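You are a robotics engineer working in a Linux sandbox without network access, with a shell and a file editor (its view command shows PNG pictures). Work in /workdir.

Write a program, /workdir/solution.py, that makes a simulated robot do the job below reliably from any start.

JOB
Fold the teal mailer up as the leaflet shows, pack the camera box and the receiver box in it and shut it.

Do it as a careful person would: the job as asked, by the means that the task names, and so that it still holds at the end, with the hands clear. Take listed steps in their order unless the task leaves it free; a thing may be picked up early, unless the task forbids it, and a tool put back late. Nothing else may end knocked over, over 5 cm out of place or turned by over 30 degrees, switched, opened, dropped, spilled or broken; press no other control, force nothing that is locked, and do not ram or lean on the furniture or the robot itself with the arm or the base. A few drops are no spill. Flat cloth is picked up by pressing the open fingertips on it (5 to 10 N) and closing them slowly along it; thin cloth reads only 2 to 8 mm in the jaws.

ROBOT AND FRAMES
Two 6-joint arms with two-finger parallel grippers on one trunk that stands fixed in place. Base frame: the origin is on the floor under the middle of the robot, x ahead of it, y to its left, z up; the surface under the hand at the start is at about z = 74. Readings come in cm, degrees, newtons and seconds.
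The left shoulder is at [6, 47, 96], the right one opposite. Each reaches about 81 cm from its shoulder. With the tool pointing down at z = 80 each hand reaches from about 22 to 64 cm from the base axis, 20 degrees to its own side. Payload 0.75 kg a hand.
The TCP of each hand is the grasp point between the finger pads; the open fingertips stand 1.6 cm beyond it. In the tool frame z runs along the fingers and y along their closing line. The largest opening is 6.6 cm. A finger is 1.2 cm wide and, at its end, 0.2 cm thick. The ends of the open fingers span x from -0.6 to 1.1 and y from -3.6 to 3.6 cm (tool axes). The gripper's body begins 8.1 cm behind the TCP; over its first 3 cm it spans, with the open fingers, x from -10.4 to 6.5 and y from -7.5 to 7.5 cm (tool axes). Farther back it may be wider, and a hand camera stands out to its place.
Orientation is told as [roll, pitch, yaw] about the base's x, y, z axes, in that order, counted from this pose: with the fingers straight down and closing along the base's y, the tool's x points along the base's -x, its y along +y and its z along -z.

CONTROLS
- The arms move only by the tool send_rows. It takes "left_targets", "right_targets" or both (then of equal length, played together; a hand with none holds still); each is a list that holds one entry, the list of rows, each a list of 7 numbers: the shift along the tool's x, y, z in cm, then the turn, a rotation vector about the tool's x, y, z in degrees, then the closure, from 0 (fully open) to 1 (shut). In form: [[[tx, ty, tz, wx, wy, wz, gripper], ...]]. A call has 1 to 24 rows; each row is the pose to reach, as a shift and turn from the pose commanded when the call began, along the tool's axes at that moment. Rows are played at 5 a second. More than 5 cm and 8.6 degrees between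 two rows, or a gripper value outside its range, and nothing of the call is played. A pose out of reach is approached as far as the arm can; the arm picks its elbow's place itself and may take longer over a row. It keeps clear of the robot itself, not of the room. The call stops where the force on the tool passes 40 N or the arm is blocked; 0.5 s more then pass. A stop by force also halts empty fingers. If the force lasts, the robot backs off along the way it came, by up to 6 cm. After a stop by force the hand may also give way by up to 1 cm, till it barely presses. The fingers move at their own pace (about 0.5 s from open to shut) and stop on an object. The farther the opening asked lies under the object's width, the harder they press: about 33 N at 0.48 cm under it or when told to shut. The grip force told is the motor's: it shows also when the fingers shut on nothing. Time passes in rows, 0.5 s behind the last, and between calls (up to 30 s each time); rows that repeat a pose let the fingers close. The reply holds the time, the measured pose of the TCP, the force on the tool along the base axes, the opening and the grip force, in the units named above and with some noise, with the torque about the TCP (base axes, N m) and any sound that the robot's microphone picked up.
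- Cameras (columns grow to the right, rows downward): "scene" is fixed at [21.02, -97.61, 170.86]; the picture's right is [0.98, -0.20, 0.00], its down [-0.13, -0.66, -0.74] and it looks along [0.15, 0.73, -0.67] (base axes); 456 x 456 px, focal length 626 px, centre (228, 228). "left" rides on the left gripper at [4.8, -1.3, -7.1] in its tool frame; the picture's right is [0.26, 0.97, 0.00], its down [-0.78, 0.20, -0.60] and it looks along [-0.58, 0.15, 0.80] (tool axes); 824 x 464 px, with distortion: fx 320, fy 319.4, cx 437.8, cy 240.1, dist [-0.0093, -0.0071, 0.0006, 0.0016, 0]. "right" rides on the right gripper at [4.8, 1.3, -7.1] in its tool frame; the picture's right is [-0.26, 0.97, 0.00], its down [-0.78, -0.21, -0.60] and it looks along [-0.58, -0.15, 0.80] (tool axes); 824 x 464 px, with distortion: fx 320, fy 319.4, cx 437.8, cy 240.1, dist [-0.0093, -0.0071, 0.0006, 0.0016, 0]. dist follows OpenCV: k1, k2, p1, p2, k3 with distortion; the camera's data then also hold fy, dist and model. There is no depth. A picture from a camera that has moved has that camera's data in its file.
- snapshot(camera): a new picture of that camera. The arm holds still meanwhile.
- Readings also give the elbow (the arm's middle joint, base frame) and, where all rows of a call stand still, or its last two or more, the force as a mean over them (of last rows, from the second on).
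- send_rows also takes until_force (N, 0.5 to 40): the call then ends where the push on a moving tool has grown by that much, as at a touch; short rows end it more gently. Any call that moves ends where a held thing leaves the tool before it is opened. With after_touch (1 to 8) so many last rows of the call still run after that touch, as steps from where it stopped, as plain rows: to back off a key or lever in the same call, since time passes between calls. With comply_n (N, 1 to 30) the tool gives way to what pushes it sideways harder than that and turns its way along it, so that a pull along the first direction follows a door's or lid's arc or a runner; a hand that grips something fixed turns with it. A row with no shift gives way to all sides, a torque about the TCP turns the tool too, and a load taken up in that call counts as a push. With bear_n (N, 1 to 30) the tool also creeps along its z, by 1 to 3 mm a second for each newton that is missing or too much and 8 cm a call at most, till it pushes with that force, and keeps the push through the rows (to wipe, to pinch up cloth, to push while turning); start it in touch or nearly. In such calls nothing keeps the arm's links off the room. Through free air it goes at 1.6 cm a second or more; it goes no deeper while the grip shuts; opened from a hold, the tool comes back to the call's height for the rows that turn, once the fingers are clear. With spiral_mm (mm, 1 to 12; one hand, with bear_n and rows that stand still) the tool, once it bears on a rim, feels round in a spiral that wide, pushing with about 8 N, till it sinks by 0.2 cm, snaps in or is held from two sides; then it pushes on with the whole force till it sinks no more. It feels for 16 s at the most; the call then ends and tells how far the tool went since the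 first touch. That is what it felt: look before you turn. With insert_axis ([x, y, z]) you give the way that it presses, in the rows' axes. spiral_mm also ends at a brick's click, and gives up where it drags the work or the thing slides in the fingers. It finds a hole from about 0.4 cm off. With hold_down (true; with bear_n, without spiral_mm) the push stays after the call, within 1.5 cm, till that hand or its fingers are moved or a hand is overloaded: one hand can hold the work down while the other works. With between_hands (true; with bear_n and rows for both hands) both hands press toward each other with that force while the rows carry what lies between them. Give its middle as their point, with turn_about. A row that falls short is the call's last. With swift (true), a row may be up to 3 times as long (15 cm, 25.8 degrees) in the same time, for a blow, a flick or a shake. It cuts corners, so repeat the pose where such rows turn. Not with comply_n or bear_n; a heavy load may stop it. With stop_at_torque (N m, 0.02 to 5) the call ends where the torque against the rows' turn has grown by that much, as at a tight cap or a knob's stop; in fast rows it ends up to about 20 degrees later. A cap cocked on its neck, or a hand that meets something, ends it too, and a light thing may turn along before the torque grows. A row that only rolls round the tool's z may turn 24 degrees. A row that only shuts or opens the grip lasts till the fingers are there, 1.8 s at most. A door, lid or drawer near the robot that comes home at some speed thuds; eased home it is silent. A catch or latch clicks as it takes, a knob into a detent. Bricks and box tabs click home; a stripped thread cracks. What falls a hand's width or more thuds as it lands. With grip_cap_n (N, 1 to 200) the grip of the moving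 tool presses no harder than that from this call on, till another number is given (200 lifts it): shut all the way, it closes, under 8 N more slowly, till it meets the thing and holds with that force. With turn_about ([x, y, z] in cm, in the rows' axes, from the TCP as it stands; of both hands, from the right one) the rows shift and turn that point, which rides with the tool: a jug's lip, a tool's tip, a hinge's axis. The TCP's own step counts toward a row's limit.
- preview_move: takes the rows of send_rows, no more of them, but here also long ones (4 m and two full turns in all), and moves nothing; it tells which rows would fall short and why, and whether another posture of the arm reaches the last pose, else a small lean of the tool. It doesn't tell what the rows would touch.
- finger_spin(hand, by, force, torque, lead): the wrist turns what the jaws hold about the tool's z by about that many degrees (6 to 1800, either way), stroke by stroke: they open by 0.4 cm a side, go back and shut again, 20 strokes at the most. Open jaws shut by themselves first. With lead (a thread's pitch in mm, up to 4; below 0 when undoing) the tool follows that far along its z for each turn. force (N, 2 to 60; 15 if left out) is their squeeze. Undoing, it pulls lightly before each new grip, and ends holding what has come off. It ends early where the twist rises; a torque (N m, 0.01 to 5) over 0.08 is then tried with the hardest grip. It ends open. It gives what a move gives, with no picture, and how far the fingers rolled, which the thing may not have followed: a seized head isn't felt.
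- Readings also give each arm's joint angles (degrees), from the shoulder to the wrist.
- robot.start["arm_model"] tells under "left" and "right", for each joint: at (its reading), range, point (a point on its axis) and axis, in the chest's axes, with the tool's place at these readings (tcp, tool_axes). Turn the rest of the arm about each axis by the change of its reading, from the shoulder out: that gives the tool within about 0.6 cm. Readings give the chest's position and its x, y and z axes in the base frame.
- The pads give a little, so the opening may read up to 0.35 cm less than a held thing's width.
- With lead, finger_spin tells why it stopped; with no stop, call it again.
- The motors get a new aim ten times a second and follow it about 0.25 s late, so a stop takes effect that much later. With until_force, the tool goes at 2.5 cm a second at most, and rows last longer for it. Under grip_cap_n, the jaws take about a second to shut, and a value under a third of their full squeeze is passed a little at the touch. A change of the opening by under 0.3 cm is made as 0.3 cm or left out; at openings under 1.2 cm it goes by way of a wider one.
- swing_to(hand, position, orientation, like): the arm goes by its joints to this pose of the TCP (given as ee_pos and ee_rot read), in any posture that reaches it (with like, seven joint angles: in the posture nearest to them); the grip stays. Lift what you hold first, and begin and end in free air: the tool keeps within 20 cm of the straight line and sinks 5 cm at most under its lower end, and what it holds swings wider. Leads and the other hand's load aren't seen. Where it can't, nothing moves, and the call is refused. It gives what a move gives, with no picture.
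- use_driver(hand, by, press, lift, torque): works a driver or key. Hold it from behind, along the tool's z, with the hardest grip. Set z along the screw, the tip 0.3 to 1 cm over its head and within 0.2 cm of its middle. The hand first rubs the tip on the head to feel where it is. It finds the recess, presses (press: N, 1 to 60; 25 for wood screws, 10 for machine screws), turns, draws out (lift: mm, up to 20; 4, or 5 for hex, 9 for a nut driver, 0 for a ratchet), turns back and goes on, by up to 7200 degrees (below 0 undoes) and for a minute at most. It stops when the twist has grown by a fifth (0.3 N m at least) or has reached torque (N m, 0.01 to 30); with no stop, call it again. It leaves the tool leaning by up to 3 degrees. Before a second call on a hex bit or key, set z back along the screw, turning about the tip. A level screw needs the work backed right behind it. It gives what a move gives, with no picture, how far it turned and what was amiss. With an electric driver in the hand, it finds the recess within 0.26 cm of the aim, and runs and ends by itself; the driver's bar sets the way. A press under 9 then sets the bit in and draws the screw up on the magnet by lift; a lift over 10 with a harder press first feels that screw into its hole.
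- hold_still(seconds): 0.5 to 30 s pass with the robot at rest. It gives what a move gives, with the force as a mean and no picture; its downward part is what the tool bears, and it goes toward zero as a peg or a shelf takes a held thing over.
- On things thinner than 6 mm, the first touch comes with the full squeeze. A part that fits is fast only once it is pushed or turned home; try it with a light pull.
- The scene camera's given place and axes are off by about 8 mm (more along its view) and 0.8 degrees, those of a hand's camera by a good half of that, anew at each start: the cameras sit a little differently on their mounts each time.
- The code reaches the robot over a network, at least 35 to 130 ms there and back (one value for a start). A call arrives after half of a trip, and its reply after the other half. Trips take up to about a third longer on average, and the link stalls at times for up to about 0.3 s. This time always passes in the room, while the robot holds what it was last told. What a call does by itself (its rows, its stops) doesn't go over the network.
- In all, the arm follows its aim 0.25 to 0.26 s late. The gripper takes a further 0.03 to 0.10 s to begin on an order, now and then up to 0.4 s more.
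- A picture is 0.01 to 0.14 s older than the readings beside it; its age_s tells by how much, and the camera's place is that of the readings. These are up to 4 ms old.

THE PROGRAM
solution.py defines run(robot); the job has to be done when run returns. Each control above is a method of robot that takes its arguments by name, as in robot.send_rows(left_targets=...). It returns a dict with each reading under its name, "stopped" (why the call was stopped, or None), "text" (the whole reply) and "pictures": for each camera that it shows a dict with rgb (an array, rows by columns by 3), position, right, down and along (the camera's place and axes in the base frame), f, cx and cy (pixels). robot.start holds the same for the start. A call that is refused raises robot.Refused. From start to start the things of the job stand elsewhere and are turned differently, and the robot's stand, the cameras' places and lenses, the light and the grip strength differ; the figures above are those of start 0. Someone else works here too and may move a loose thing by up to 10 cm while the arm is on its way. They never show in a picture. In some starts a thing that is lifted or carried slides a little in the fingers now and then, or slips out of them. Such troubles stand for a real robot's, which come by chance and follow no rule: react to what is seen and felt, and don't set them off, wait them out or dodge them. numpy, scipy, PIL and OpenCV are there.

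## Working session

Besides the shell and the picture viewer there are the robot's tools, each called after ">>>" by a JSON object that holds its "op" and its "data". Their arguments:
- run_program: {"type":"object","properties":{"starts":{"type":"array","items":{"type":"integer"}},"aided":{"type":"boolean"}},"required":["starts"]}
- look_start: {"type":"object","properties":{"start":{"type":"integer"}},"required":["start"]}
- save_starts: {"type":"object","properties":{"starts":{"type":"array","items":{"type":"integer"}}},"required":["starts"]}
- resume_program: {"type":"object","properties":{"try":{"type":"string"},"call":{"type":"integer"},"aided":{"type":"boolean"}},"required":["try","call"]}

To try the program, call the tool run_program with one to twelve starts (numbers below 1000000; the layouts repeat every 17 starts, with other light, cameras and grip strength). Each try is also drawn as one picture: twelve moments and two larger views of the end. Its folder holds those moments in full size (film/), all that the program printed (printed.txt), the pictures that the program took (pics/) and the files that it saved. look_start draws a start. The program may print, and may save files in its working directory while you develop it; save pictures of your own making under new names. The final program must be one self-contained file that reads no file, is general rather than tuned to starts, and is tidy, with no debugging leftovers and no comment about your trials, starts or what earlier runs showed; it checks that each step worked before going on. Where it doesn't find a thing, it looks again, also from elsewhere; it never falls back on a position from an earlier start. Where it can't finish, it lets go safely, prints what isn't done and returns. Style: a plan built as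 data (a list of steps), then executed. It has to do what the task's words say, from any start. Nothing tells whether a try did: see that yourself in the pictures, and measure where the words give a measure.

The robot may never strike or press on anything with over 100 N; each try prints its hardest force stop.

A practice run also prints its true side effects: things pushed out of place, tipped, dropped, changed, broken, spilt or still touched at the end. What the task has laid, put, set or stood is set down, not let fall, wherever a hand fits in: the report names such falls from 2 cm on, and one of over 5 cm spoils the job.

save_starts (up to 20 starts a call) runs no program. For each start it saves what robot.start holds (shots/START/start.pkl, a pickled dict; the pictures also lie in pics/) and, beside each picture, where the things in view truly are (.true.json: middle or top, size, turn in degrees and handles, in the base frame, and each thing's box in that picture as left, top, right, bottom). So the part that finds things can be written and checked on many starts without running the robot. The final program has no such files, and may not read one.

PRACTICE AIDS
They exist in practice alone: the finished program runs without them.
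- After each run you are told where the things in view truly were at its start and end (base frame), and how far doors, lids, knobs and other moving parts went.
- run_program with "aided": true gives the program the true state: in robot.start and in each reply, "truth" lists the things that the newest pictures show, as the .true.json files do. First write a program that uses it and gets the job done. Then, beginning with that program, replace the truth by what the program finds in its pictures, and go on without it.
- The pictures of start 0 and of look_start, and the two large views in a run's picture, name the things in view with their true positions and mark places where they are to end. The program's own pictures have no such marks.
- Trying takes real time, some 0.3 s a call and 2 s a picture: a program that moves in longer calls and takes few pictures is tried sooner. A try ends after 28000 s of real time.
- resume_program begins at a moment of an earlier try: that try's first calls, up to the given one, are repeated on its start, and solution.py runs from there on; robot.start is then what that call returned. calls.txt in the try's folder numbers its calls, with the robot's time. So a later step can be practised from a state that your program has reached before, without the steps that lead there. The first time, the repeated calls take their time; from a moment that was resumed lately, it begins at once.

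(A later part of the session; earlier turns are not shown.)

```bash
cd /workdir && cat src/d_job.py src/h_plan.py
```

```text
# ------------------------------------------------------------------------- moving and looking

# Joint angles for either arm: out of the way, over the mailer, and the poses that it is surveyed from.
REST = vec(25, -30, 122, 0, 88, 0)
LOOK = vec(48, -10, 105, 0, 68, 0)
SURVEY = [vec(21, 26, 95, 21, 61, -116), vec(17, 16, 130, 80, 63, -43), vec(57, -10, 135, -50, 40, -12),
          vec(62, 44, 57, -11, 84, 33), vec(69, 27, 81, -15, 57, 113), vec(46, 5, 113, 2, 66, -29)]


def goal(point, axes, opening=None, tip=TIP, push=(0, 0, 0)):
    return Goal(np.array(point, float), axes, opening, np.array(tip, float), np.array(push, float))


def lowest_tip(axes, y=0.0):
    """The end of the fingertip at `y` on the closing line that touches the table first."""
    return TIP + vec(-0.5 * np.clip(axes[2, 0] / 0.05, -1, 1), y, 0)


class Worker:
    """Moves and looks.  Goals are written for the left hand in the mailer frame, and are
    mirrored for the right hand."""

    def __init__(self, robot):
        self.robot, self.body = robot, Body(robot)
        self.arms = self.body.arms
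        self.mailer, self.views, self.scene_error = None, [], np.zeros(6)
        self.gains = {name: white_balance(picture) for name, picture in robot.start["pictures"].items()}

    def placed(self, side, local):
        """The goal in the base frame."""
        mirror, axes = np.diag([1.0, side, 1.0]), self.mailer.axes
        return Goal(self.mailer.to_base(mirror @ local.point), axes @ mirror @ local.axes @ mirror,
                    local.opening, mirror @ local.tip, axes @ mirror @ local.push)

    def both(self, plans, **options):
        self.body.move({self.arms[side]: [self.placed(side, g) for g in goals] for side, goals in plans.items()},
                       **options)

    def go(self, side, *goals, **options):
        self.both({side: goals}, **options)

    def tip_at(self, side, tip=TIP):
        """Where a point of the tool is, in the terms that goals are written in."""
        mirror = vec(1, side, 1)
        return mirror * self.mailer.from_base(self.arms[side].at(mirror * tip))

    def approach(self, goals, above=6.0):
        """Bring each hand in `goals` through free air over its goal, and down to it exactly."""
        targets = {self.arms[side]: self.placed(side, local) for side, local in goals.items()}
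        opening = next(iter(goals.values())).opening
        self.body.sweep({arm: arm.solve(g.point + above * EZ - g.axes @ g.tip, g.axes)
                         for arm, g in targets.items()}, opening)
        self.body.move({arm: [g] for arm, g in targets.items()}, dwell=1)
        self.body.settle(*targets)

    def rise(self, *sides, by=(0, 0, 7), opening=None):
        """Ease off any push, then move the hands by a step in the mailer frame."""
        eased = {self.arms[side]: self.arms[side].aimed()._replace(push=np.zeros(3)) for side in sides}
        self.body.move({arm: [g, g._replace(point=g.point + self.mailer.axes @ (vec(1, arm.side, 1) * by),
                                            opening=opening)] for arm, g in eased.items()})

    def rest(self, *sides):
        self.body.sweep({self.arms[side]: REST for side in sides or self.arms})

    def hand_view(self, side):
        arm = self.arms[side]
        return View(self.robot.snapshot(camera=arm.name)["pictures"][arm.name], arm, self.gains[arm.name])

    def scene_view(self):
        view = View(self.robot.snapshot(camera="scene")["pictures"]["scene"], gains=self.gains["scene"])
        view.origin, view.axes = view.moved(self.scene_error)
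        return view

    def let_go(self):
        """Set down or release whatever the hands hold, and draw them back into free air."""
        for arm in self.arms.values():
            if arm.width > 3 and arm.grip > 12:
                with suppress(Trouble):
                    held = arm.aimed()
                    self.body.move({arm: [held._replace(point=vec(*held.point[:2], TABLE + 0.5))]}, until_force=15)
        for arm in self.arms.values():
            opening = OPEN if arm.width > 2 else 2 if arm.width > THINNEST else 0
            now = goal(arm.at(), arm.aimed().axes, opening)
            back = now.point - 5 * now.axes[:, 2]
            for point in (now.point, back, vec(*back[:2], max(back[2], TABLE + 14))):
                with suppress(Trouble):
                    self.body.move({arm: [now._replace(point=point)]}, dwell=2)
            self.body.anchor(arm)

    def look(self, *sides, unsure=()):
        """Update the mailer's state from the hand cameras, as the hands stand."""
        self.robot.hold_still(seconds=0.5)
        self.views = [self.hand_view(side) for side in sides or self.arms]
        mailer = self.mailer
        for _ in range(3 if unsure else 1):
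            mailer, support = track(self.views, mailer, unsure)
        if support < 70 * len(self.views):
            mailer, support = track(self.views + [self.scene_view()], self.mailer, unsure, steps=(6, 4, 2, 1, 0.5))
        if support >= 70 * len(self.views):
            self.mailer = mailer
        return support

    def inspect(self, unsure=()):
        """Draw both hands back and look at the mailer from either side."""
        for joints in (LOOK, REST):
            self.body.sweep({arm: joints for arm in self.arms.values()}, OPEN)
            if self.look(unsure=unsure) >= 140:
                return
        raise Trouble("the mailer does not look as it should")

    def confirm(self, complaint):
        """Make sure that the last look showed nothing of the mailer where it should not be."""
        if max(stray_share(view, self.mailer) for view in self.views) > 0.04:
            raise Trouble(complaint)

    def spot_blank(self):
        """The flat blank's place as the scene camera shows it, or else a hand's camera."""
        place, share = find_blank(self.scene_view())
        for side, arm in self.arms.items():
            if share < 0.4:
                self.body.sweep({arm: LOOK}, OPEN)
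                self.robot.hold_still(seconds=0.5)
                place, share = find_blank(self.hand_view(side))
                self.rest(side)
        if share < 0.4:
            raise Trouble("the flat mailer is not in sight")
        return place

    def survey(self):
        """Find the flat blank, and use it as the target to calibrate arms and cameras."""
        for arm in self.arms.values():
            self.body.anchor(arm)
        self.rest()
        place = self.spot_blank()
        mailer, shots = Mailer(place), {arm: [] for arm in self.arms.values()}
        for side, arm in self.arms.items():
            for joints in SURVEY:
                self.body.sweep({arm: joints}, OPEN)
                self.robot.hold_still(seconds=0.5)
                view = self.hand_view(side)
                rough = Mailer(find_blank(view, place, 6, 10)[0])
                shots[arm].append((view, locate_camera(view, rough)[1]))
            self.rest(side)
        if np.abs((self.spot_blank() - place) / (1, 1, 4)).max() > 1:
            raise Trouble("the mailer moved while the cameras were being calibrated")
        error = calibrate(shots, mailer)
        self.note("cal %.2f %s" % (error, [[0 if m is None else len(m.owners) for _, m in own] for own in shots.values()]))
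        if error > 1.5 or min(sum(matches is not None for _, matches in own) for own in shots.values()) < 3:
            raise Trouble("the pictures of the flat mailer do not agree")
        self.mailer, self.scene_error = mailer, locate_camera(self.scene_view(), mailer)[0]


# ----------------------------------------------------------------------------------- the plan

ATTEMPTS = 3


class Job(Closer):
    """The steps of the plan; each ends by making sure that it has worked."""

    def lies_at(self, place):
        return np.abs((self.mailer.place - place) / (1.5, 1.5, 6)).max() < 1

    def lay(self, place):
        for _ in range(3):
            if not self.lies_at(place):
                self.slide(place)
                self.inspect()
        if not self.lies_at(place):
            raise Trouble("the mailer did not slide to its place")

    def raise_wall(self, wall):
        self.fold_wall(LEFT, wall)
        ears = {(wall + " ear", side): range(-40, 40, 5) for side in self.arms}
        self.inspect({wall: range(0, 110, 5), **ears})
        if self.mailer.folds[wall] < 60:
            raise Trouble("the %s wall did not stay up" % wall)
        self.mailer.folds[wall] = {"back": 82, "front": 90}[wall]

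    def fold_ears(self, side):
        self.mailer.folds.update(front=88, back=82)
        self.hold(-side, *ON_FLAP, 12, OPEN)
        self.square_ear(side, "front", 143)
        self.rest(side)
        self.push_ear(side)
        self.square_ear(side, "back")
        self.rest(side)
        self.rise(-side, by=(0, 0, 10))
        self.rest(-side)
        self.inspect()

    def close_side(self, side):
        flat = self.mailer.folds["outer", side] < 20
        if not self.is_locked(side):
            if not self.lies_at((37.5, 0, 0)):
                self.place_tray((37.5, 0, 0))
            self.hold(-side, *ON_FLOOR)
            if flat:
                self.roll_wall(side)
                self.reach_over(side)
                self.rise(side, by=(0, 9, 3))
                self.back_up(side)
            else:
                self.back_up(side)
                self.go(side, behind_wall(9.4, 4.4, down=6), step=0.4, dwell=1)
                self.reach_over(side)
            self.lock_wall(side)
        if not self.is_locked(side):
            raise Trouble("the side wall's tabs did not click")
        self.mailer.folds.update({(name, side): 90 for name in SIDE_WALL + EARS}, front=90, back=90)
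        self.inspect()

    def place_tray(self, place):
        self.shift_tray(place)
        self.inspect()
        if not self.lies_at(place):
            raise Trouble("the tray did not come to its place")

    def fold_wings(self):
        self.enter_wings()
        self.inspect()
        self.confirm("the wings did not stay in the tray")

    def shut_lid(self):
        if self.mailer.folds["lid"] < 30:
            self.fold_wings()
        if self.mailer.folds["lid"] < 82:
            self.hold_ridge(LEFT)
            self.crease_tuck(RIGHT)
            self.rise(RIGHT, by=(-2, 8, 6))
            self.body.sweep({self.arms[RIGHT]: LOOK}, OPEN)
            self.mailer.folds.update(lid=44, tuck=56)
            self.look(RIGHT)
            self.enter_tuck(RIGHT)
        self.mailer.folds.update(lid=90, tuck=90)
        self.inspect()
        self.confirm("the lid did not stay shut")

    def carry_out(self, step):
        """Try a step until it has worked; after a failed attempt, let go and look again."""
        for attempt in range(ATTEMPTS):
            try:
                if attempt and self.mailer:
                    self.mailer.folds.update({name: min(self.mailer.folds[name], most)
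                                              for name, most in step.loose.items()})
                    self.inspect({name: range(0, 91, 15) for name in step.loose})
                step.action(self, *step.arguments)
                return True
            except (Trouble, ValueError, self.robot.Refused) as trouble:
                print("Trouble at '%s': %s." % (step.what, trouble))
                self.let_go()
        return False


# A step: what it does, the method that does it, and the panels that a failed attempt leaves loose,
# each with the angle that it most likely springs back to.
Step = namedtuple("Step", "what action arguments loose", defaults=((), {}))
LOOSE_WALL = {side: {("outer", side): 50, ("top", side): 45, ("inner", side): 45} for side in (LEFT, RIGHT)}
LOOSE_LID = {"lid": 43, "tuck": 60, ("wing", LEFT): 88, ("wing", RIGHT): 88}
PLAN = [
    Step("find the flat mailer", Job.survey),
    Step("set the camera box aside", Job.park, ["camera box"]),
    Step("set the receiver box aside", Job.park, ["receiver box"]),
    Step("look at the mailer", Job.inspect),
    Step("lay the mailer square", Job.lay, [(30, 0, 0)]),
    Step("fold the back wall up", Job.raise_wall, ["back"]),
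    Step("slide the mailer out", Job.lay, [(41, 0, 0)]),
    Step("fold the front wall up", Job.raise_wall, ["front"]),
    Step("slide the mailer back", Job.lay, [(37.5, 0, 0)]),
    Step("fold the left ears in", Job.fold_ears, [LEFT]),
    Step("fold the right ears in", Job.fold_ears, [RIGHT]),
    Step("roll the left wall over its ears", Job.close_side, [LEFT], LOOSE_WALL[LEFT]),
    Step("roll the right wall over its ears", Job.close_side, [RIGHT], LOOSE_WALL[RIGHT]),
    Step("set the tray square", Job.place_tray, [(40, 0, 0)]),
    Step("pack the camera box", Job.pack, ["camera box"]),
    Step("pack the receiver box", Job.pack, ["receiver box"]),
    Step("look at the tray", Job.inspect),
    Step("fold the lid's wings in", Job.fold_wings, [], LOOSE_LID),
    Step("fold the tuck flap in and shut the lid", Job.shut_lid, [], LOOSE_LID),
]


def run(robot):
    job = Job(robot)
    for index, step in enumerate(PLAN):
        if not job.carry_out(step):
            print("Not done: %s." % "; ".join(left.what for left in PLAN[index:]))
            return
    print("The mailer is folded, packed and shut.")
```

```bash
cd /workdir && cat src/e_fold.py
```

```text
# ------------------------------------------------------------------------------------ folding

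# The ends of the tray, by the sign of their X.
ENDS = {"back": 1, "front": -1}

# For raising a wall by its ear: the fingers' slant on the ear, and the ear's angle at each angle of the wall.
WALL_GRIPS = {
    "back": (-32, {0: 58, 70: 14, 105: -35, 140: -76}),
    "front": (38, {0: 73, 15: 78, 30: 75, 50: 60, 75: 30, 100: -5, 125: -25, 145: -42, 162: -50}),
}

# How the hand stands at each angle of the panel that it works on.
EAR_PUSH = {-45: (-108, 52, 0), 20: (-100, 52, 0), 90: (-78, 52, 0), 145: (-70, 54, -10)}    # heading, lean, spin
EAR_GRIPS = {"back": {90: (35, 90)},                                                         # lean, spin
             "front": {0: (0, -90), 55: (-18, -90), 105: (-18, -90), 143: (3, -90)}}
INNER_PUSH = {82: (60, -0.5, -80, 34), 108: (80, -0.3, -78, 33),                             # top, x, heading, lean
              160: (84, 0.3, -77, 35), 180: (72, 0.3, -77, 35)}

# Where and how a hand pins the mailer: x, y and the tool's axes.
ON_FLAP = (0, 18.5, tool(-90, 15, 0))
ON_FLOOR = (-1.5, 5.3, tool(0, 10, 180))

HOOK = tool(-90, 10, -90)
SCOOPING_PAD = TIP - OPEN / 2 * EY
BACKING_PAD = TIP + (-0.5, 2.3, 0)


def behind_wall(y, z, inward=0, down=0):
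    """A goal with one finger behind a side wall and the other above its top."""
    return goal((0.8, y, z), tool(-85, 62, -40), 4.6, BACKING_PAD, (0, -inward, -down))


class Folder(Worker):
    """Folds the flat blank into a tray."""

    def __init__(self, robot):
        super().__init__(robot)
        self.clicks_before = {}

    def press(self, goals, force=10, opening=0):
        """Pin the card to the table with the fingertips, at (x, y, axes) for each side."""
        down = {side: goal((x, y, CARD), axes, opening, lowest_tip(axes)) for side, (x, y, axes) in goals.items()}
        self.approach({side: g._replace(point=g.point + 1.2 * EZ) for side, g in down.items()})
        self.body.move({self.arms[side]: [self.placed(side, g), self.placed(side, g._replace(push=-force * EZ))]
                        for side, g in down.items()}, step=0.5)

    def hook(self, side, x, y, length, angle, force=9, axes=HOOK):
        """Raise a flap that lies flat with its edge at y, while the other hand holds the blank: set
        a fingertip on the table, push it against the edge and follow the edge's arc.

        Returns how far the flap still holds the finger back."""
        pad = lowest_tip(axes, np.sign(axes[1, 1]) * OPEN / 2)
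        edge = vec(x, y, 0.05)

        def at(point, push=(0, 0, 0)):
            return goal(point, axes, OPEN, pad, push)

        start = edge + 0.6 * EY
        self.approach({side: at(start + EZ)})
        self.go(side, at(start), at(start, -3 * EZ), step=0.4, dwell=1)
        edge[2] = self.tip_at(side, pad)[2]
        self.go(side, at(edge, -2 * EZ - force * EY), at(edge, -force * EY), step=0.15, dwell=2)
        self.note("at", side, pad)
        self.go(side, *[at(edge + length * (rx(a) @ EY - EY), -force * (1 - max(a - 25, 0) / 80) * rx(a) @ EY)
                        for a in np.arange(angle, 0, -17 / length)[::-1]])
        self.note("arc", side, pad)
        return self.tip_at(side, pad)[1] - (y - length * (1 - cos(angle)))

    def slide(self, place, force=8):
        """Pin both outer walls, not too near the robot, and slide the blank to a new place."""
        def upright(side):
            reach = self.mailer.to_base((x, side * y, 0)) - self.arms[side].shoulder
            lean = np.degrees(np.arcsin(np.clip((np.hypot(*reach[:2]) - 53) / 20, 0, 0.7)))
            return tool(side * (bearing(reach) - self.mailer.place[2]), lean, side * bearing(reach) + twist)

        start, way = self.mailer.place, place - self.mailer.place
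        x, y, twist = -2.5, 13.5, 55
        if not self.mailer.folds["back"]:
            x, twist = np.clip((28 - start[0] + y * abs(sin(start[2]))) / cos(start[2]), x, 4.5), 10
        self.press({side: (x, y, upright(side)) for side in self.arms}, force)
        paths = {side: [] for side in self.arms}
        for share in np.linspace(0, 1, 3 + int(max(np.hypot(*way[:2]) / 0.7, abs(way[2]) / 2.5))):
            self.mailer.place = start + share * way
            for side, path in paths.items():
                axes = upright(side)
                path.append(self.placed(side, goal((x, y, CARD), axes, 0, lowest_tip(axes), -force * EZ)))
        for path in paths.values():
            for k in range(1, len(path)):
                heading = path[k].point - path[k - 1].point
                path[k] = path[k]._replace(push=path[k].push + 0.6 * force * heading / (np.linalg.norm(heading) + 0.01))
        self.body.move({self.arms[side]: path for side, path in paths.items()}, dwell=1)
        self.note("slid", LEFT)
        self.note("slid", RIGHT)
        self.rise(LEFT, RIGHT)

    def shift_tray(self, place):
        """Take the tray by its front wall and draw it to a new place."""
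        def gripping(height, opening):
            return goal((-5.65, 4, height), tool(-90, 12, 0), opening)

        side = LEFT if self.mailer.place[1] > 0 else RIGHT
        self.approach({side: gripping(8, 5)})
        self.go(side, gripping(4, 5), gripping(4, 0.8), gripping(4, 0), step=1, dwell=3)
        self.note("grip", side)
        self.check_pinch(side)
        self.mailer.place = vec(*place)
        self.go(side, gripping(4, 0), step=1, swing=3, dwell=1)
        self.go(side, gripping(4, 3), gripping(11, 3), step=1.5)
        self.note("shifted", side)

    def check_pinch(self, *sides):
        """Make sure that these hands have card between their shut fingers."""
        if any(self.arms[side].width < THINNEST for side in sides):
            raise Trouble("the fingers missed the card")

    def hold(self, side, x, y, axes, force=12, opening=0):
        """Pin the card with one hand, which stays there."""
        self.press({side: (x, y, axes)}, force, opening)

    def fold_wall(self, side, wall):
        """Pinch an ear of the front or back wall and crease the wall far over by it, so that it
        springs back to upright."""
        end, (slant, ear_angles) = ENDS[wall], WALL_GRIPS[wall]
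        hinge = vec(5.65 * end, 0, CARD / 2)

        def pinching(angle, opening=0.0, back=0.0):
            bend = np.interp(angle, list(ear_angles), list(ear_angles.values()))
            self.mailer.folds.update({wall: min(angle, 147), (wall + " ear", side): bend})
            ear = ry(-end * angle) @ rx(bend)
            axes = ear @ rz(slant) @ tool(-90, 90, -90)
            point = hinge + ry(-end * angle) @ vec(3 * end, 9, 0) + 2.2 * ear[:, 1]
            return goal(point - back * axes[:, 2], axes, opening, TIP + max(opening - 0.8, 0) / 2 * EY)

        def scooping(y, z):
            axes = pinching(0).axes
            return goal((8.8 * end, y, z), axes, OPEN, lowest_tip(axes, OPEN / 2))

        self.hold(-side, 8.4 * end, 5, tool(-90, 15, -90))
        self.hook(side, 8.4 * end, 14.15, 5.15, 45)
        self.rise(side, by=(0, 2.5, 0))
        self.go(side, scooping(15.3, 1.5), scooping(15.3, 0.55), dwell=1)
        self.note("low", side, scooping(0, 0).tip)
        self.go(side, scooping(13.7, 0.65), scooping(13.1, 1.5), scooping(12.1, 2.1), step=0.4)
        self.note("in", side, scooping(0, 0).tip)
        self.go(side, pinching(0, OPEN), step=0.5, dwell=1)
        self.go(side, pinching(0, 0.8), pinching(0), step=0.4, dwell=2)
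        self.note("shut", side)
        self.check_pinch(side)
        self.rise(-side)
        self.hold(-side, 0, 18.5, tool(-90, 18, -90), force=8)
        self.go(side, *[pinching(a) for a in range(5, 161, 5)], dwell=1)
        self.robot.hold_still(seconds=30)
        self.note("held", side)
        self.go(side, *[pinching(a) for a in range(155, 94, -5)], dwell=1)
        self.note("back", side)
        self.go(side, pinching(95)._replace(opening=2.5), pinching(90, back=7)._replace(opening=2.5))
        self.note("off", side)
        self.rise(-side)

    def on_ear(self, wall, wall_angle, angle, reach, height):
        """A point on a standing ear, and the ear's axes."""
        end = ENDS[wall]
        standing = ry(-end * wall_angle)
        ear = standing @ rx(angle)
        return vec(5.65 * end, 0, CARD / 2) + standing @ vec(height * end, 9, 0) + reach * ear[:, 1], ear

    def push_ear(self, side, wall="back", most=145):
        """Push an ear far round with the shut fingers, so that it springs back to square."""
        def pushing(angle, back=0.0):
            self.mailer.folds[wall + " ear", side] = max(angle, rests)
            point, ear = self.on_ear(wall, self.mailer.folds[wall], angle, 4.0, 1.7)
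            axes = tool(*between(EAR_PUSH, angle))
            return goal(point - 0.5 * ear[:, 2] - back * axes[:, 2], axes, 0)

        rests = self.mailer.folds[wall + " ear", side]
        first = min(rests, 60) - 35
        self.approach({side: pushing(first, 5)}, above=1.5)
        self.go(side, *[pushing(a) for a in np.arange(most, first - 1, -10)[::-1]], dwell=1)
        self.note("ear", side)
        self.robot.hold_still(seconds=8)
        rests = 86
        self.go(side, *[pushing(a) for a in range(most - 10, 59, -10)], pushing(60, 6))
        self.note("off")

    def square_ear(self, side, wall, most=90):
        """Pinch a standing ear, crease it by turning the hand, and leave it square with its wall upright."""
        def pinching(wall_angle, angle, opening=0.0, back=0.0):
            self.mailer.folds.update({wall: wall_angle, (wall + " ear", side): angle})
            point, ear = self.on_ear(wall, wall_angle, angle, 3.2, 3.6)
            lean, spin = between(EAR_GRIPS[wall], angle)
            axes = ear @ rz(ENDS[wall] * (lean - 90)) @ tool(-90, 90, spin)
            return goal(point - back * axes[:, 2], axes, opening)

        standing, first = self.mailer.folds[wall], self.mailer.folds[wall + " ear", side]
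        self.approach({side: pinching(standing, first, 5, 4)}, above=3)
        self.go(side, *[pinching(standing, first, opening) for opening in (5, 0.8, 0)], step=1, dwell=2)
        self.note("shut", side)
        self.check_pinch(side)
        if most > 90:
            self.go(side, *[pinching(86, a) for a in np.arange(most, first, -10)[::-1]], dwell=1)
            self.note("over", side)
            self.robot.hold_still(seconds=8)
            self.go(side, *[pinching(86, a) for a in range(most - 10, 90, -10)])
        self.go(side, pinching(93, 92), dwell=2)
        self.note("square", side)
        self.go(side, pinching(92, 92, 2), pinching(88, 88, 2.5, 6))
        self.note("off")

    def on_wall(self, side, outer, top, inner, reach):
        """The point on the inner wall's face at `reach` from its crease, with the wall so bent."""
        self.mailer.folds.update({("outer", side): outer, ("top", side): top, ("inner", side): inner})
        from_top = 0.67 * EY + rx(inner) @ vec(0, reach, -CARD / 2)
        return (vec(0, 9.33, CARD / 2) + rx(outer) @ (6.3 * EY + rx(top) @ from_top))[1:]

    def roll_wall(self, side):
        """Raise a side wall and bend its inner half over the ears, while the other hand holds the floor.
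        The finger pushes close to the creases, so that the narrow top of the wall turns first."""
        def scoop(y, z, push=(0, 0, 0), opening=OPEN):
            high = np.clip((z - 2) / 5, 0, 1)
            axes = tool(-90 + 5 * high, 46 + 8 * high, 90)
            return goal((ON_FLOOR[0] - 2.3 * high, y, z), axes, opening, TIP - opening / 2 * EY, push)

        def bending(outer, top, inner, reach, force, opening=OPEN):
            return scoop(*self.on_wall(side, outer, top, inner, reach), force * rx(outer + top + inner) @ EZ, opening)

        raised = self.mailer.folds["top", side] + self.mailer.folds["inner", side] > 20
        for _ in range(3):
            if not raised:
                raised = self.hook(side, ON_FLOOR[0], 22.43, 6.8, 54, 10, tool(-90, 10, 90)) > 0.05
                self.rise(side, by=(0, 3, 0))
        self.on_wall(side, 0, 4, 6, 0)
        self.approach({side: scoop(23.2, 0.6)}, above=3)
        self.note("off", side, SCOOPING_PAD)
        self.go(side, scoop(21.6, 0.8), step=0.4, dwell=1)
        self.note("under", side, SCOOPING_PAD)
        if self.tip_at(side, SCOOPING_PAD)[1] > 22.2:
            raise Trouble("the finger did not get under the side wall")
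        for point in ((21.2, 1.8), (20.4, 3.1), (19.2, 4.2), (17.6, 3.1)):
            self.go(side, scoop(*point), step=0.6, dwell=1)
            self.note("lift", side, SCOOPING_PAD)
        for state in ((30, 5, 18, 2, 2), (50, 5, 18, 1.7, 2), (72, 3, 16, 1.5, 3), (90, 3, 16, 1.3, 3),
                      (90, 20, 22, 1.3, 6), (90, 40, 22, 1.4, 6), (90, 52, 22, 1.8, 5), (90, 60, 22, 2.4, 4)):
            self.go(side, bending(*state), step=0.6, dwell=1)
            self.note("bend", side, SCOOPING_PAD)
        self.go(side, bending(*state, opening=0), step=0.6, dwell=3)
        self.note("shut", side)

    def at_inner_wall(self, side, bend, reach=5.2, push=(0, 0, 0)):
        """A goal for the far hand: its shut fingers on the inner wall when that is bent so far."""
        top, x, heading, lean = between(INNER_PUSH, bend)
        y, z = self.on_wall(side, 90, top, bend - top, reach)
        return goal((x, -y, z), tool(heading, lean, 180 + heading), 0, push=push)

    def reach_over(self, side):
        """Take the far hand off the floor and lay it on the inner wall."""
        self.rise(-side, by=(0, 0.5, 10))
        over = self.at_inner_wall(side, 82, 3.2)
        self.go(-side, over._replace(point=over.point + 1.5 * EZ), over, self.at_inner_wall(side, 97, 3.5),
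                step=1, dwell=1)
        self.note("over", -side)

    def back_up(self, side):
        """Bring the near hand behind the outer wall, and press that upright."""
        self.approach({side: behind_wall(15.5, 3.8)}, above=3)
        self.go(side, behind_wall(12.5, 4.4), behind_wall(9.5, 5.3), step=0.7, dwell=1)
        self.note("back", side)

    def shove_home(self, side):
        """Push the inner wall's tabs over the floor, until only the wall lies between the two hands."""
        def shove(bend, force):
            self.both({-side: [self.at_inner_wall(side, bend, push=force * vec(0, -1, 0.25))],
                       side: [behind_wall(9.5, 5.2, force + 2, force / 4)]}, step=0.4, dwell=1)
            self.note("home", -side)
            return self.tip_at(side, BACKING_PAD)[1] + self.tip_at(-side)[1]

        for state in ((163, 3), (170, 5), (175, 6), (178, 7), (180, 9), (180, 11), (180, 13), (180, 15)):
            if shove(*state) < 1.3:
                shove(180, 8)
                return True
        return False

    def press_ridge(self, side):
        """Press the wall's top down with the near hand's upper finger until the tabs click."""
        for z, force in ((4.8, 4), (4.4, 10), (4.2, 15), (4.1, 20), (4.1, 24)):
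            self.both({-side: [self.at_inner_wall(side, 180, 9.6 - z, (0, -5, -1))],
                       side: [behind_wall(9.5, z, 5, force)]}, step=0.4, dwell=2)
            self.note("press", side)
            if force >= 20 and self.is_locked(side):
                break

    def is_locked(self, side):
        """Whether both tabs have clicked since the work on this wall began."""
        return self.body.clicks >= self.clicks_before.setdefault(side, self.body.clicks) + 2

    def lock_wall(self, side):
        """Push the inner wall home with the far hand against the near one, and lock its tabs."""
        self.go(-side, self.at_inner_wall(side, 102, 4.4),
                *[self.at_inner_wall(side, bend) for bend in range(110, 151, 10)], step=0.7, dwell=1)
        self.note("push", -side)
        for _ in range(2):
            if not self.is_locked(side) and self.shove_home(side):
                self.press_ridge(side)
        self.both({-side: [self.at_inner_wall(side, 180, 5.4)], side: [behind_wall(9.5, 4.2, 0, 14)]})
        self.go(-side, self.at_inner_wall(side, 150), step=0.6, dwell=1)
        self.note("free", -side)
        self.go(side, behind_wall(9.5, 5.2), behind_wall(11, 6))
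        self.note("off")
        self.rise(-side, by=(-1, 3, 9))
        self.rise(side, by=(0, 5, 5))
        self.note("clear")

    def note(self, *a):
        pass
```

```bash
cd /workdir && cat src/f_pack.py src/g_shut.py; cat t42.py
```

```text
# ------------------------------------------------------------------------------------ packing

# A box to pack: the hand on its side, its length, width and height, how far to that side it goes,
# the share of its print that must be seen, and the print on its top as rectangles
# (x0, x1, y0, y1, brightness against the table, yellowness).
Box = namedtuple("Box", "side size berth sure print")
BOXES = {
    "camera box": Box(LEFT, (5.8, 4.6, 2.0), 2.8, 0.36, [
        (-2.9, 2.9, -2.3, 0.92, 1.0, 0.9), (-2.9, 2.9, 0.92, 2.3, 0.42, 0), (-2.6, 1.1, 1.35, 2.0, 0.75, 0),
        (-2.6, 2.4, -0.25, 0.25, 0.8, 0.75)]),
    "receiver box": Box(RIGHT, (7.2, 4.2, 1.9), 3.0, 0.5, [
        (-3.6, 3.6, -2.1, 0.84, 1.35, 0), (-3.6, 3.6, 0.84, 2.1, 0.42, 0), (-3.2, 1.4, 1.15, 1.75, 0.85, 0),
        (-3.2, 3.0, -0.45, 0.45, 0.9, 0), (-3.2, 2.0, -1.5, -1.1, 1.15, 0)]),
}

# Places (x, y, yaw) on the left, mirrored for the right: where a hand looks for its box from, and where it parks it.
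SEEK = [(21, 31, 0), (27, 21, -40), (27, 44, 40), (36, 34, 0)]
PARKING = (36, 43, 0)
IN_TRAY = tool(0, 12, 180)


def find_box(view, box, centre, radius, cell=0.2):
    """The place (x, y, yaw) within `radius` of `centre` where the view best shows the box's top,
    and the share of its print that is seen there."""
    def details(image):
        return cv2.GaussianBlur(image, (0, 0), 0.15 / cell) - cv2.GaussianBlur(image, (0, 0), 1.0 / cell)

    def square(half):
        span = np.arange(-int(half / cell), int(half / cell) + 1) * cell
        return np.stack(np.meshgrid(span, span, [0], indexing="ij"), -1)[:, :, 0]

    x, y, _ = np.moveaxis(square(8), -1, 0)
    pattern = np.zeros((*x.shape, 2), np.float32)
    for x0, x1, y0, y1, brightness, yellowness in box.print:
        pattern[(x0 < x) & (x < x1) & (y0 < y) & (y < y1)] = np.log(brightness), yellowness
    pattern = details(pattern)[np.abs(x[:, 0]) < box.size[0] / 2 + 0.5][:, np.abs(y[0]) < box.size[1] / 2 + 0.5]
    marks = np.dstack([np.log(view.light + 5), view.yellow])
    grid, best = square(radius + 6), (-np.inf, None)
    for yaw in range(0, 180, 4):
        points = grid @ rz(yaw).T + vec(*centre[:2], TABLE + box.size[2])
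        seen = details(sample(marks, view.project(points)))
        for turned in (pattern, pattern[::-1, ::-1]):
            scores = 1 - cv2.matchTemplate(seen, turned, cv2.TM_SQDIFF) / (pattern ** 2).sum()
            places = points[len(pattern) // 2:, pattern.shape[1] // 2:][:len(scores), :scores.shape[1]]
            scores[np.linalg.norm(places[..., :2] - centre[:2], axis=2) > radius] = -1
            if scores.max() > best[0]:
                best = scores.max(), vec(*places[np.unravel_index(scores.argmax(), scores.shape)][:2], yaw)
    return best[1], best[0]


def area_in_tray(view, box, mailer, cell=0.25):
    """How many square centimetres of the box's own colour the view shows within the tray."""
    grid = np.stack(np.meshgrid(np.arange(-5, 5, cell), np.arange(-8, 8, cell), [CARD + box.size[2]]), -1)[:, :, 0]
    pixels = view.project(mailer.to_base(grid))
    light, tint, yellow = (sample(image, pixels) for image in (view.light, view.tint, view.yellow))
    return ((light > 60) & (tint < 0.15 * light) & ((yellow > 0.35) == (box.print[0][5] > 0))).sum() * cell ** 2


def box_grip(place, height, opening=None, push=0):
    """A grip across a box at (x, y, yaw), with the bulk of the hand away from the robot."""
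    return goal((*place[:2], TABLE + height), tool(180 + wrap(place[2], 180), 12, 180), opening, push=-push * EZ)


class Packer(Folder):
    """Moves the boxes."""

    def __init__(self, robot):
        super().__init__(robot)
        self.carried = set()

    def hover(self, box, place, height):
        arm, over = self.arms[box.side], box_grip(place, height)
        self.body.sweep({arm: arm.solve(over.point - over.axes @ TIP, over.axes)}, OPEN)

    def see_box(self, box, centre, radius):
        """The box's place as its hand's camera shows it, or None."""
        self.robot.hold_still(seconds=0.5)
        place, share = find_box(self.hand_view(box.side), box, centre, radius)
        self.note("box %s %.2f" % (place.round(1), share))
        return place if share > box.sure else None

    def find(self, box):
        """Look for the box from one spot after another."""
        mirror = vec(1, box.side, box.side)
        for spot in SEEK:
            self.hover(box, mirror * spot, 22)
            place = self.see_box(box, mirror * (35, 30, 0), 26)
            if place is not None:
                return place
        raise Trouble("a box is not in sight")

    def check_hold(self, box):
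        if abs(self.arms[box.side].width - box.size[1]) > 0.45:
            raise Trouble("a box is not in the jaws")

    def pick(self, box, place):
        """Look at the box from close by until it lies where it was seen, then grip and lift it."""
        arm = self.arms[box.side]
        for _ in range(4):
            self.hover(box, place, 9)
            expected, place = place, self.see_box(box, place, 11)
            if place is None:
                place = self.find(box)
            elif np.linalg.norm((place - expected)[:2]) < 1.5:
                break
        else:
            raise Trouble("a box does not stay where it was seen")
        self.body.move({arm: [box_grip(place, 3)]}, dwell=1)
        self.body.settle(arm)
        self.body.move({arm: [box_grip(place, 0.45), box_grip(place, 0.45, box.size[1] - 0.6)]}, step=1, dwell=4)
        self.note("grip", box.side)
        self.check_hold(box)
        self.body.move({arm: [box_grip(place, 2.5)]})

    def park(self, name):
        """Set a box down out of the way of the folding, unless it lies there already."""
        box = BOXES[name]
        arm, place = self.arms[box.side], self.find(box)
        if box.side * place[1] < PARKING[1] - 5:
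            self.pick(box, place)
            place = vec(1, box.side, 1) * PARKING
            self.body.move({arm: [box_grip(place, 2.5)]}, dwell=1)
            self.check_hold(box)
            self.body.move({arm: [box_grip(place, 0.45, push=2)]}, step=0.7, dwell=1)
            self.body.move({arm: [box_grip(place, 0.45, OPEN)]}, dwell=3)
            self.body.move({arm: [box_grip(place, 8)]})
        self.rest(box.side)

    def lies_in_tray(self, box):
        """Look into the tray for the box."""
        self.approach({box.side: goal((-1.5, box.berth, 12), IN_TRAY, OPEN)}, above=0)
        self.robot.hold_still(seconds=0.5)
        area = area_in_tray(self.hand_view(box.side), box, self.mailer)
        self.note("area %.1f" % area)
        self.go(box.side, goal((-4, 22, 13), IN_TRAY))
        return area > 8

    def pack(self, name):
        """Carry a box over the side wall and set it down on the tray's floor."""
        box = BOXES[name]
        side, arm = box.side, self.arms[box.side]

        def berth(x, height, opening=None, push=0):
            return goal((x, box.berth, height), IN_TRAY, opening, push=-push * EZ)

        if name in self.carried and self.lies_in_tray(box):
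            return self.rest(side)
        self.pick(box, self.find(box))
        self.carried.add(name)
        self.rise(side, by=(0, 0, 3))
        self.approach({side: goal((-2, 26, 5), IN_TRAY)}, above=0.5)
        self.go(side, goal((-1, 18, 5), IN_TRAY), goal((-1, 14, 9), IN_TRAY), berth(-1, 9), berth(0.2, 7.5), dwell=1)
        self.body.settle(arm)
        self.check_hold(box)
        self.go(side, berth(0.2, 2), berth(0.2, 0.75, push=2), step=0.7, dwell=1)
        self.note("down", side)
        self.go(side, berth(0.2, 0.75, box.size[1] + 0.8), dwell=3)
        self.go(side, berth(0, 4), berth(-1.5, 10))
        if not self.lies_in_tray(box):
            raise Trouble("the %s is not seen in the tray" % name)
        self.rest(side)


# ----------------------------------------------------------------------------------- shutting

LID_HINGE = vec(5.65, 0, 6.45)
ON_RIDGE = goal((0.3, 8.95, 6.65), tool(-108, 26, -108), 0, push=(-1, -3.6, -13))


class Closer(Packer):
    """Shuts the lid."""

    def on_lid(self, lid, along, across=0.0):
        """A point on the lid when it is so far shut, and the lid's axes."""
        self.mailer.folds["lid"] = lid
        axes = ry(-90 - lid)
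        return LID_HINGE + axes @ vec(along, across, 0), axes

    def enter_wings(self):
        """Pinch both wings, fold them in, and lead them by the lid into the tray."""
        def pinching(side, lid, angle, opening=0.0, back=0.0, thrust=0.0):
            self.mailer.folds["wing", side] = angle
            point, axes = self.on_lid(lid, 7.15 + 1.05 * side, 8.17)
            wing = axes @ rx(angle)
            hand = wing @ rz(10 - 2 * side) @ tool(180, 90, -90)
            return goal(point + 2.5 * wing[:, 1] - back * hand[:, 2], hand, opening, push=-thrust * axes[:, 0])

        def pinch(*states, **options):
            plans = {LEFT: [], RIGHT: []}
            for state in states:
                for side, goals in plans.items():
                    goals.append(pinching(side, *state))
            self.both(plans, **options)
            self.note("wing %s" % (np.round(state),), LEFT)
            self.note("", RIGHT)

        folds = self.mailer.folds
        found = folds["lid"], (folds["wing", LEFT] + folds["wing", RIGHT]) / 2
        self.approach({side: pinching(side, *found, 3, 4) for side in self.arms}, above=2)
        pinch((*found, 3), (*found, 0.8), found, step=1, dwell=2)
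        self.check_pinch(LEFT, RIGHT)
        pinch(*[(*state, 0, 0, 2) for state in np.linspace(found, (0, 93), 20)[1:]], dwell=2)
        pinch(*[(a, 93, 0, 0, 3) for a in range(3, 59, 3)], dwell=1)
        self.robot.hold_still(seconds=10)
        pinch(*[(a, 91, 0, 0, 2) for a in range(55, 39, -5)], dwell=1)
        pinch((40, 90, 1.2), dwell=2)
        pinch((38, 90, 1.2, 4.5), dwell=1)
        self.rise(LEFT, RIGHT, by=(-2, 8, 0))
        self.note("off")

    def on_tuck(self, lid, angle, reach, across):
        """A point on the tuck flap, and the flap's axes."""
        self.mailer.folds["tuck"] = angle
        point, axes = self.on_lid(lid, 11.05, across)
        tuck = axes @ ry(-angle)
        return point + reach * tuck[:, 0], tuck

    def hold_ridge(self, side):
        """Hold the tray down by the top of a side wall."""
        def near(y, z):
            return goal(ON_RIDGE.point + (0, y, z), ON_RIDGE.axes, 0)

        self.approach({side: near(3, 2.5)}, above=4)
        self.go(side, near(0.4, 1.2), near(0, 0), ON_RIDGE, step=0.5, dwell=1)
        self.note("ridge", side)

    def crease_tuck(self, side):
        """Pinch the tuck flap from the side and crease it, while the other hand holds the tray."""
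        def pinching(lid, angle, opening=0.0, back=0.0, thrust=0.0):
            point, tuck = self.on_tuck(lid, angle, 2.8, 6.5 + back)
            return goal(point, tuck @ tool(-90, 90, 90), opening, push=ry(-90 - lid) @ vec(-thrust, 0, 0))

        found = self.mailer.folds["lid"], self.mailer.folds["tuck"]
        self.approach({side: pinching(*found, 5, 4)}, above=0)
        self.go(side, pinching(*found, 5), pinching(*found, 0.8), pinching(*found), step=1, dwell=2)
        self.note("shut", side)
        self.check_pinch(side)
        self.go(side, *[pinching(lid, a, thrust=2 + a / 30) for lid, a in np.linspace(found, (40, 108), 22)], dwell=1)
        self.note("tuck", side)
        self.note("", -side)
        self.robot.hold_still(seconds=10)
        self.go(side, *[pinching(40, a) for a in range(100, 59, -5)], dwell=1)
        self.note("back", side)
        self.go(side, pinching(40, 60, 1.5), pinching(40, 60, 1.5, 5))
        self.note("out", side)

    def enter_tuck(self, side):
        """Straddle the lid's front corner: one finger folds the tuck flap under, and the other presses
        the lid down until it is shut."""
        def straddling(lid, angle, gap=0.0, folding=0.0, closing=0.0):
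            face, tuck = self.on_tuck(lid, angle, 3.0, -1.5)
            top, axes = self.on_lid(lid, 8.3, -1.5)
            face, top = face - CARD / 2 * tuck[:, 2], top - (CARD / 2 + gap) * axes[:, 2]
            span = top - face
            hand = ry(-np.degrees(np.arctan2(span[2], span[0]))) @ tool(-90, 20, 0)
            push = folding * tuck[:, 2] + closing * axes[:, 2]
            return goal((face + top) / 2, hand, np.linalg.norm(span), lowest_tip(hand), push)

        def pressing(lid, force, lean):
            top, axes = self.on_lid(lid, 8.3, -1.5)
            hand = ry(-lean) @ tool(-90, 20, 0)
            return goal(top - CARD / 2 * axes[:, 2], hand, OPEN, lowest_tip(hand, OPEN / 2), force * axes[:, 2])

        def lead(target, step):
            """The robot takes the two fingers' touch for a hold, and stops where one of them comes off."""
            for _ in range(3):
                with suppress(LostHold):
                    return self.both({side: [target], -side: [ON_RIDGE]}, step=step, dwell=1)
            raise Trouble("the lid keeps slipping off the fingers")

        first = straddling(43, 58, 2.2)
        self.approach({side: first._replace(point=first.point + 1.5 * EZ)}, above=2)
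        for state in ((43, 60, 2.2, 0.5), (44, 75, 1.5, 2), (46, 90, 0.7, 3, 0.5), (48, 105, 0, 4, 1.5),
                      (52, 116, 0, 5, 2.5), (57, 116, 0, 5, 3), (62, 115, 0, 5, 3), (69, 110, 0, 4, 3)):
            lead(straddling(*state), 0.3)
            self.note("push %d %d" % state[:2], side)
            self.note("", -side)
        for state in ((70, 3, 20), (80, 4, 12), (90, 6, 8), (90, 14, 8)):
            lead(pressing(*state), 0.4)
            self.note("press", side)
        self.robot.hold_still(seconds=5)
        self.rise(side)
        self.note("off")
        self.rise(-side, by=(0, 3, 6))
from tl import *
import glob,re
for r in sorted(glob.glob('runs/110_*')):
    txt=open(r+'/out.txt').read(); M={int(a):int(b) for a,b in re.findall(r'MARK s(\d+) call (\d+)',txt)}
    res=[]
    for st,side,fake in ((9,1,0),(10,-1,0),(8,1,1),(9,-1,1)):
        d=loadlook(r+'/look_%d.pkl'%M[st]); m=d['mailer']
        if fake: m.folds.update({(e,side):88 for e in EARS})
        m2=m
        for _ in range(3): m2,n=track(d['views'],m2,{(e,side):range(-15,91,15) for e in EARS})
        res.append(' '.join('%.0f/%.0f'%(m2.folds[e,side],d['A'].get(SHORT[e,side],0)) for e in EARS)+' n%d'%n+' dp%.1f'%np.abs((m2.place-track(d['views'],loadlook(r+'/look_%d.pkl'%M[st])['mailer'])[0].place)/[1,1,5]).max())
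    print(r[-3:],' | '.join(res))
```

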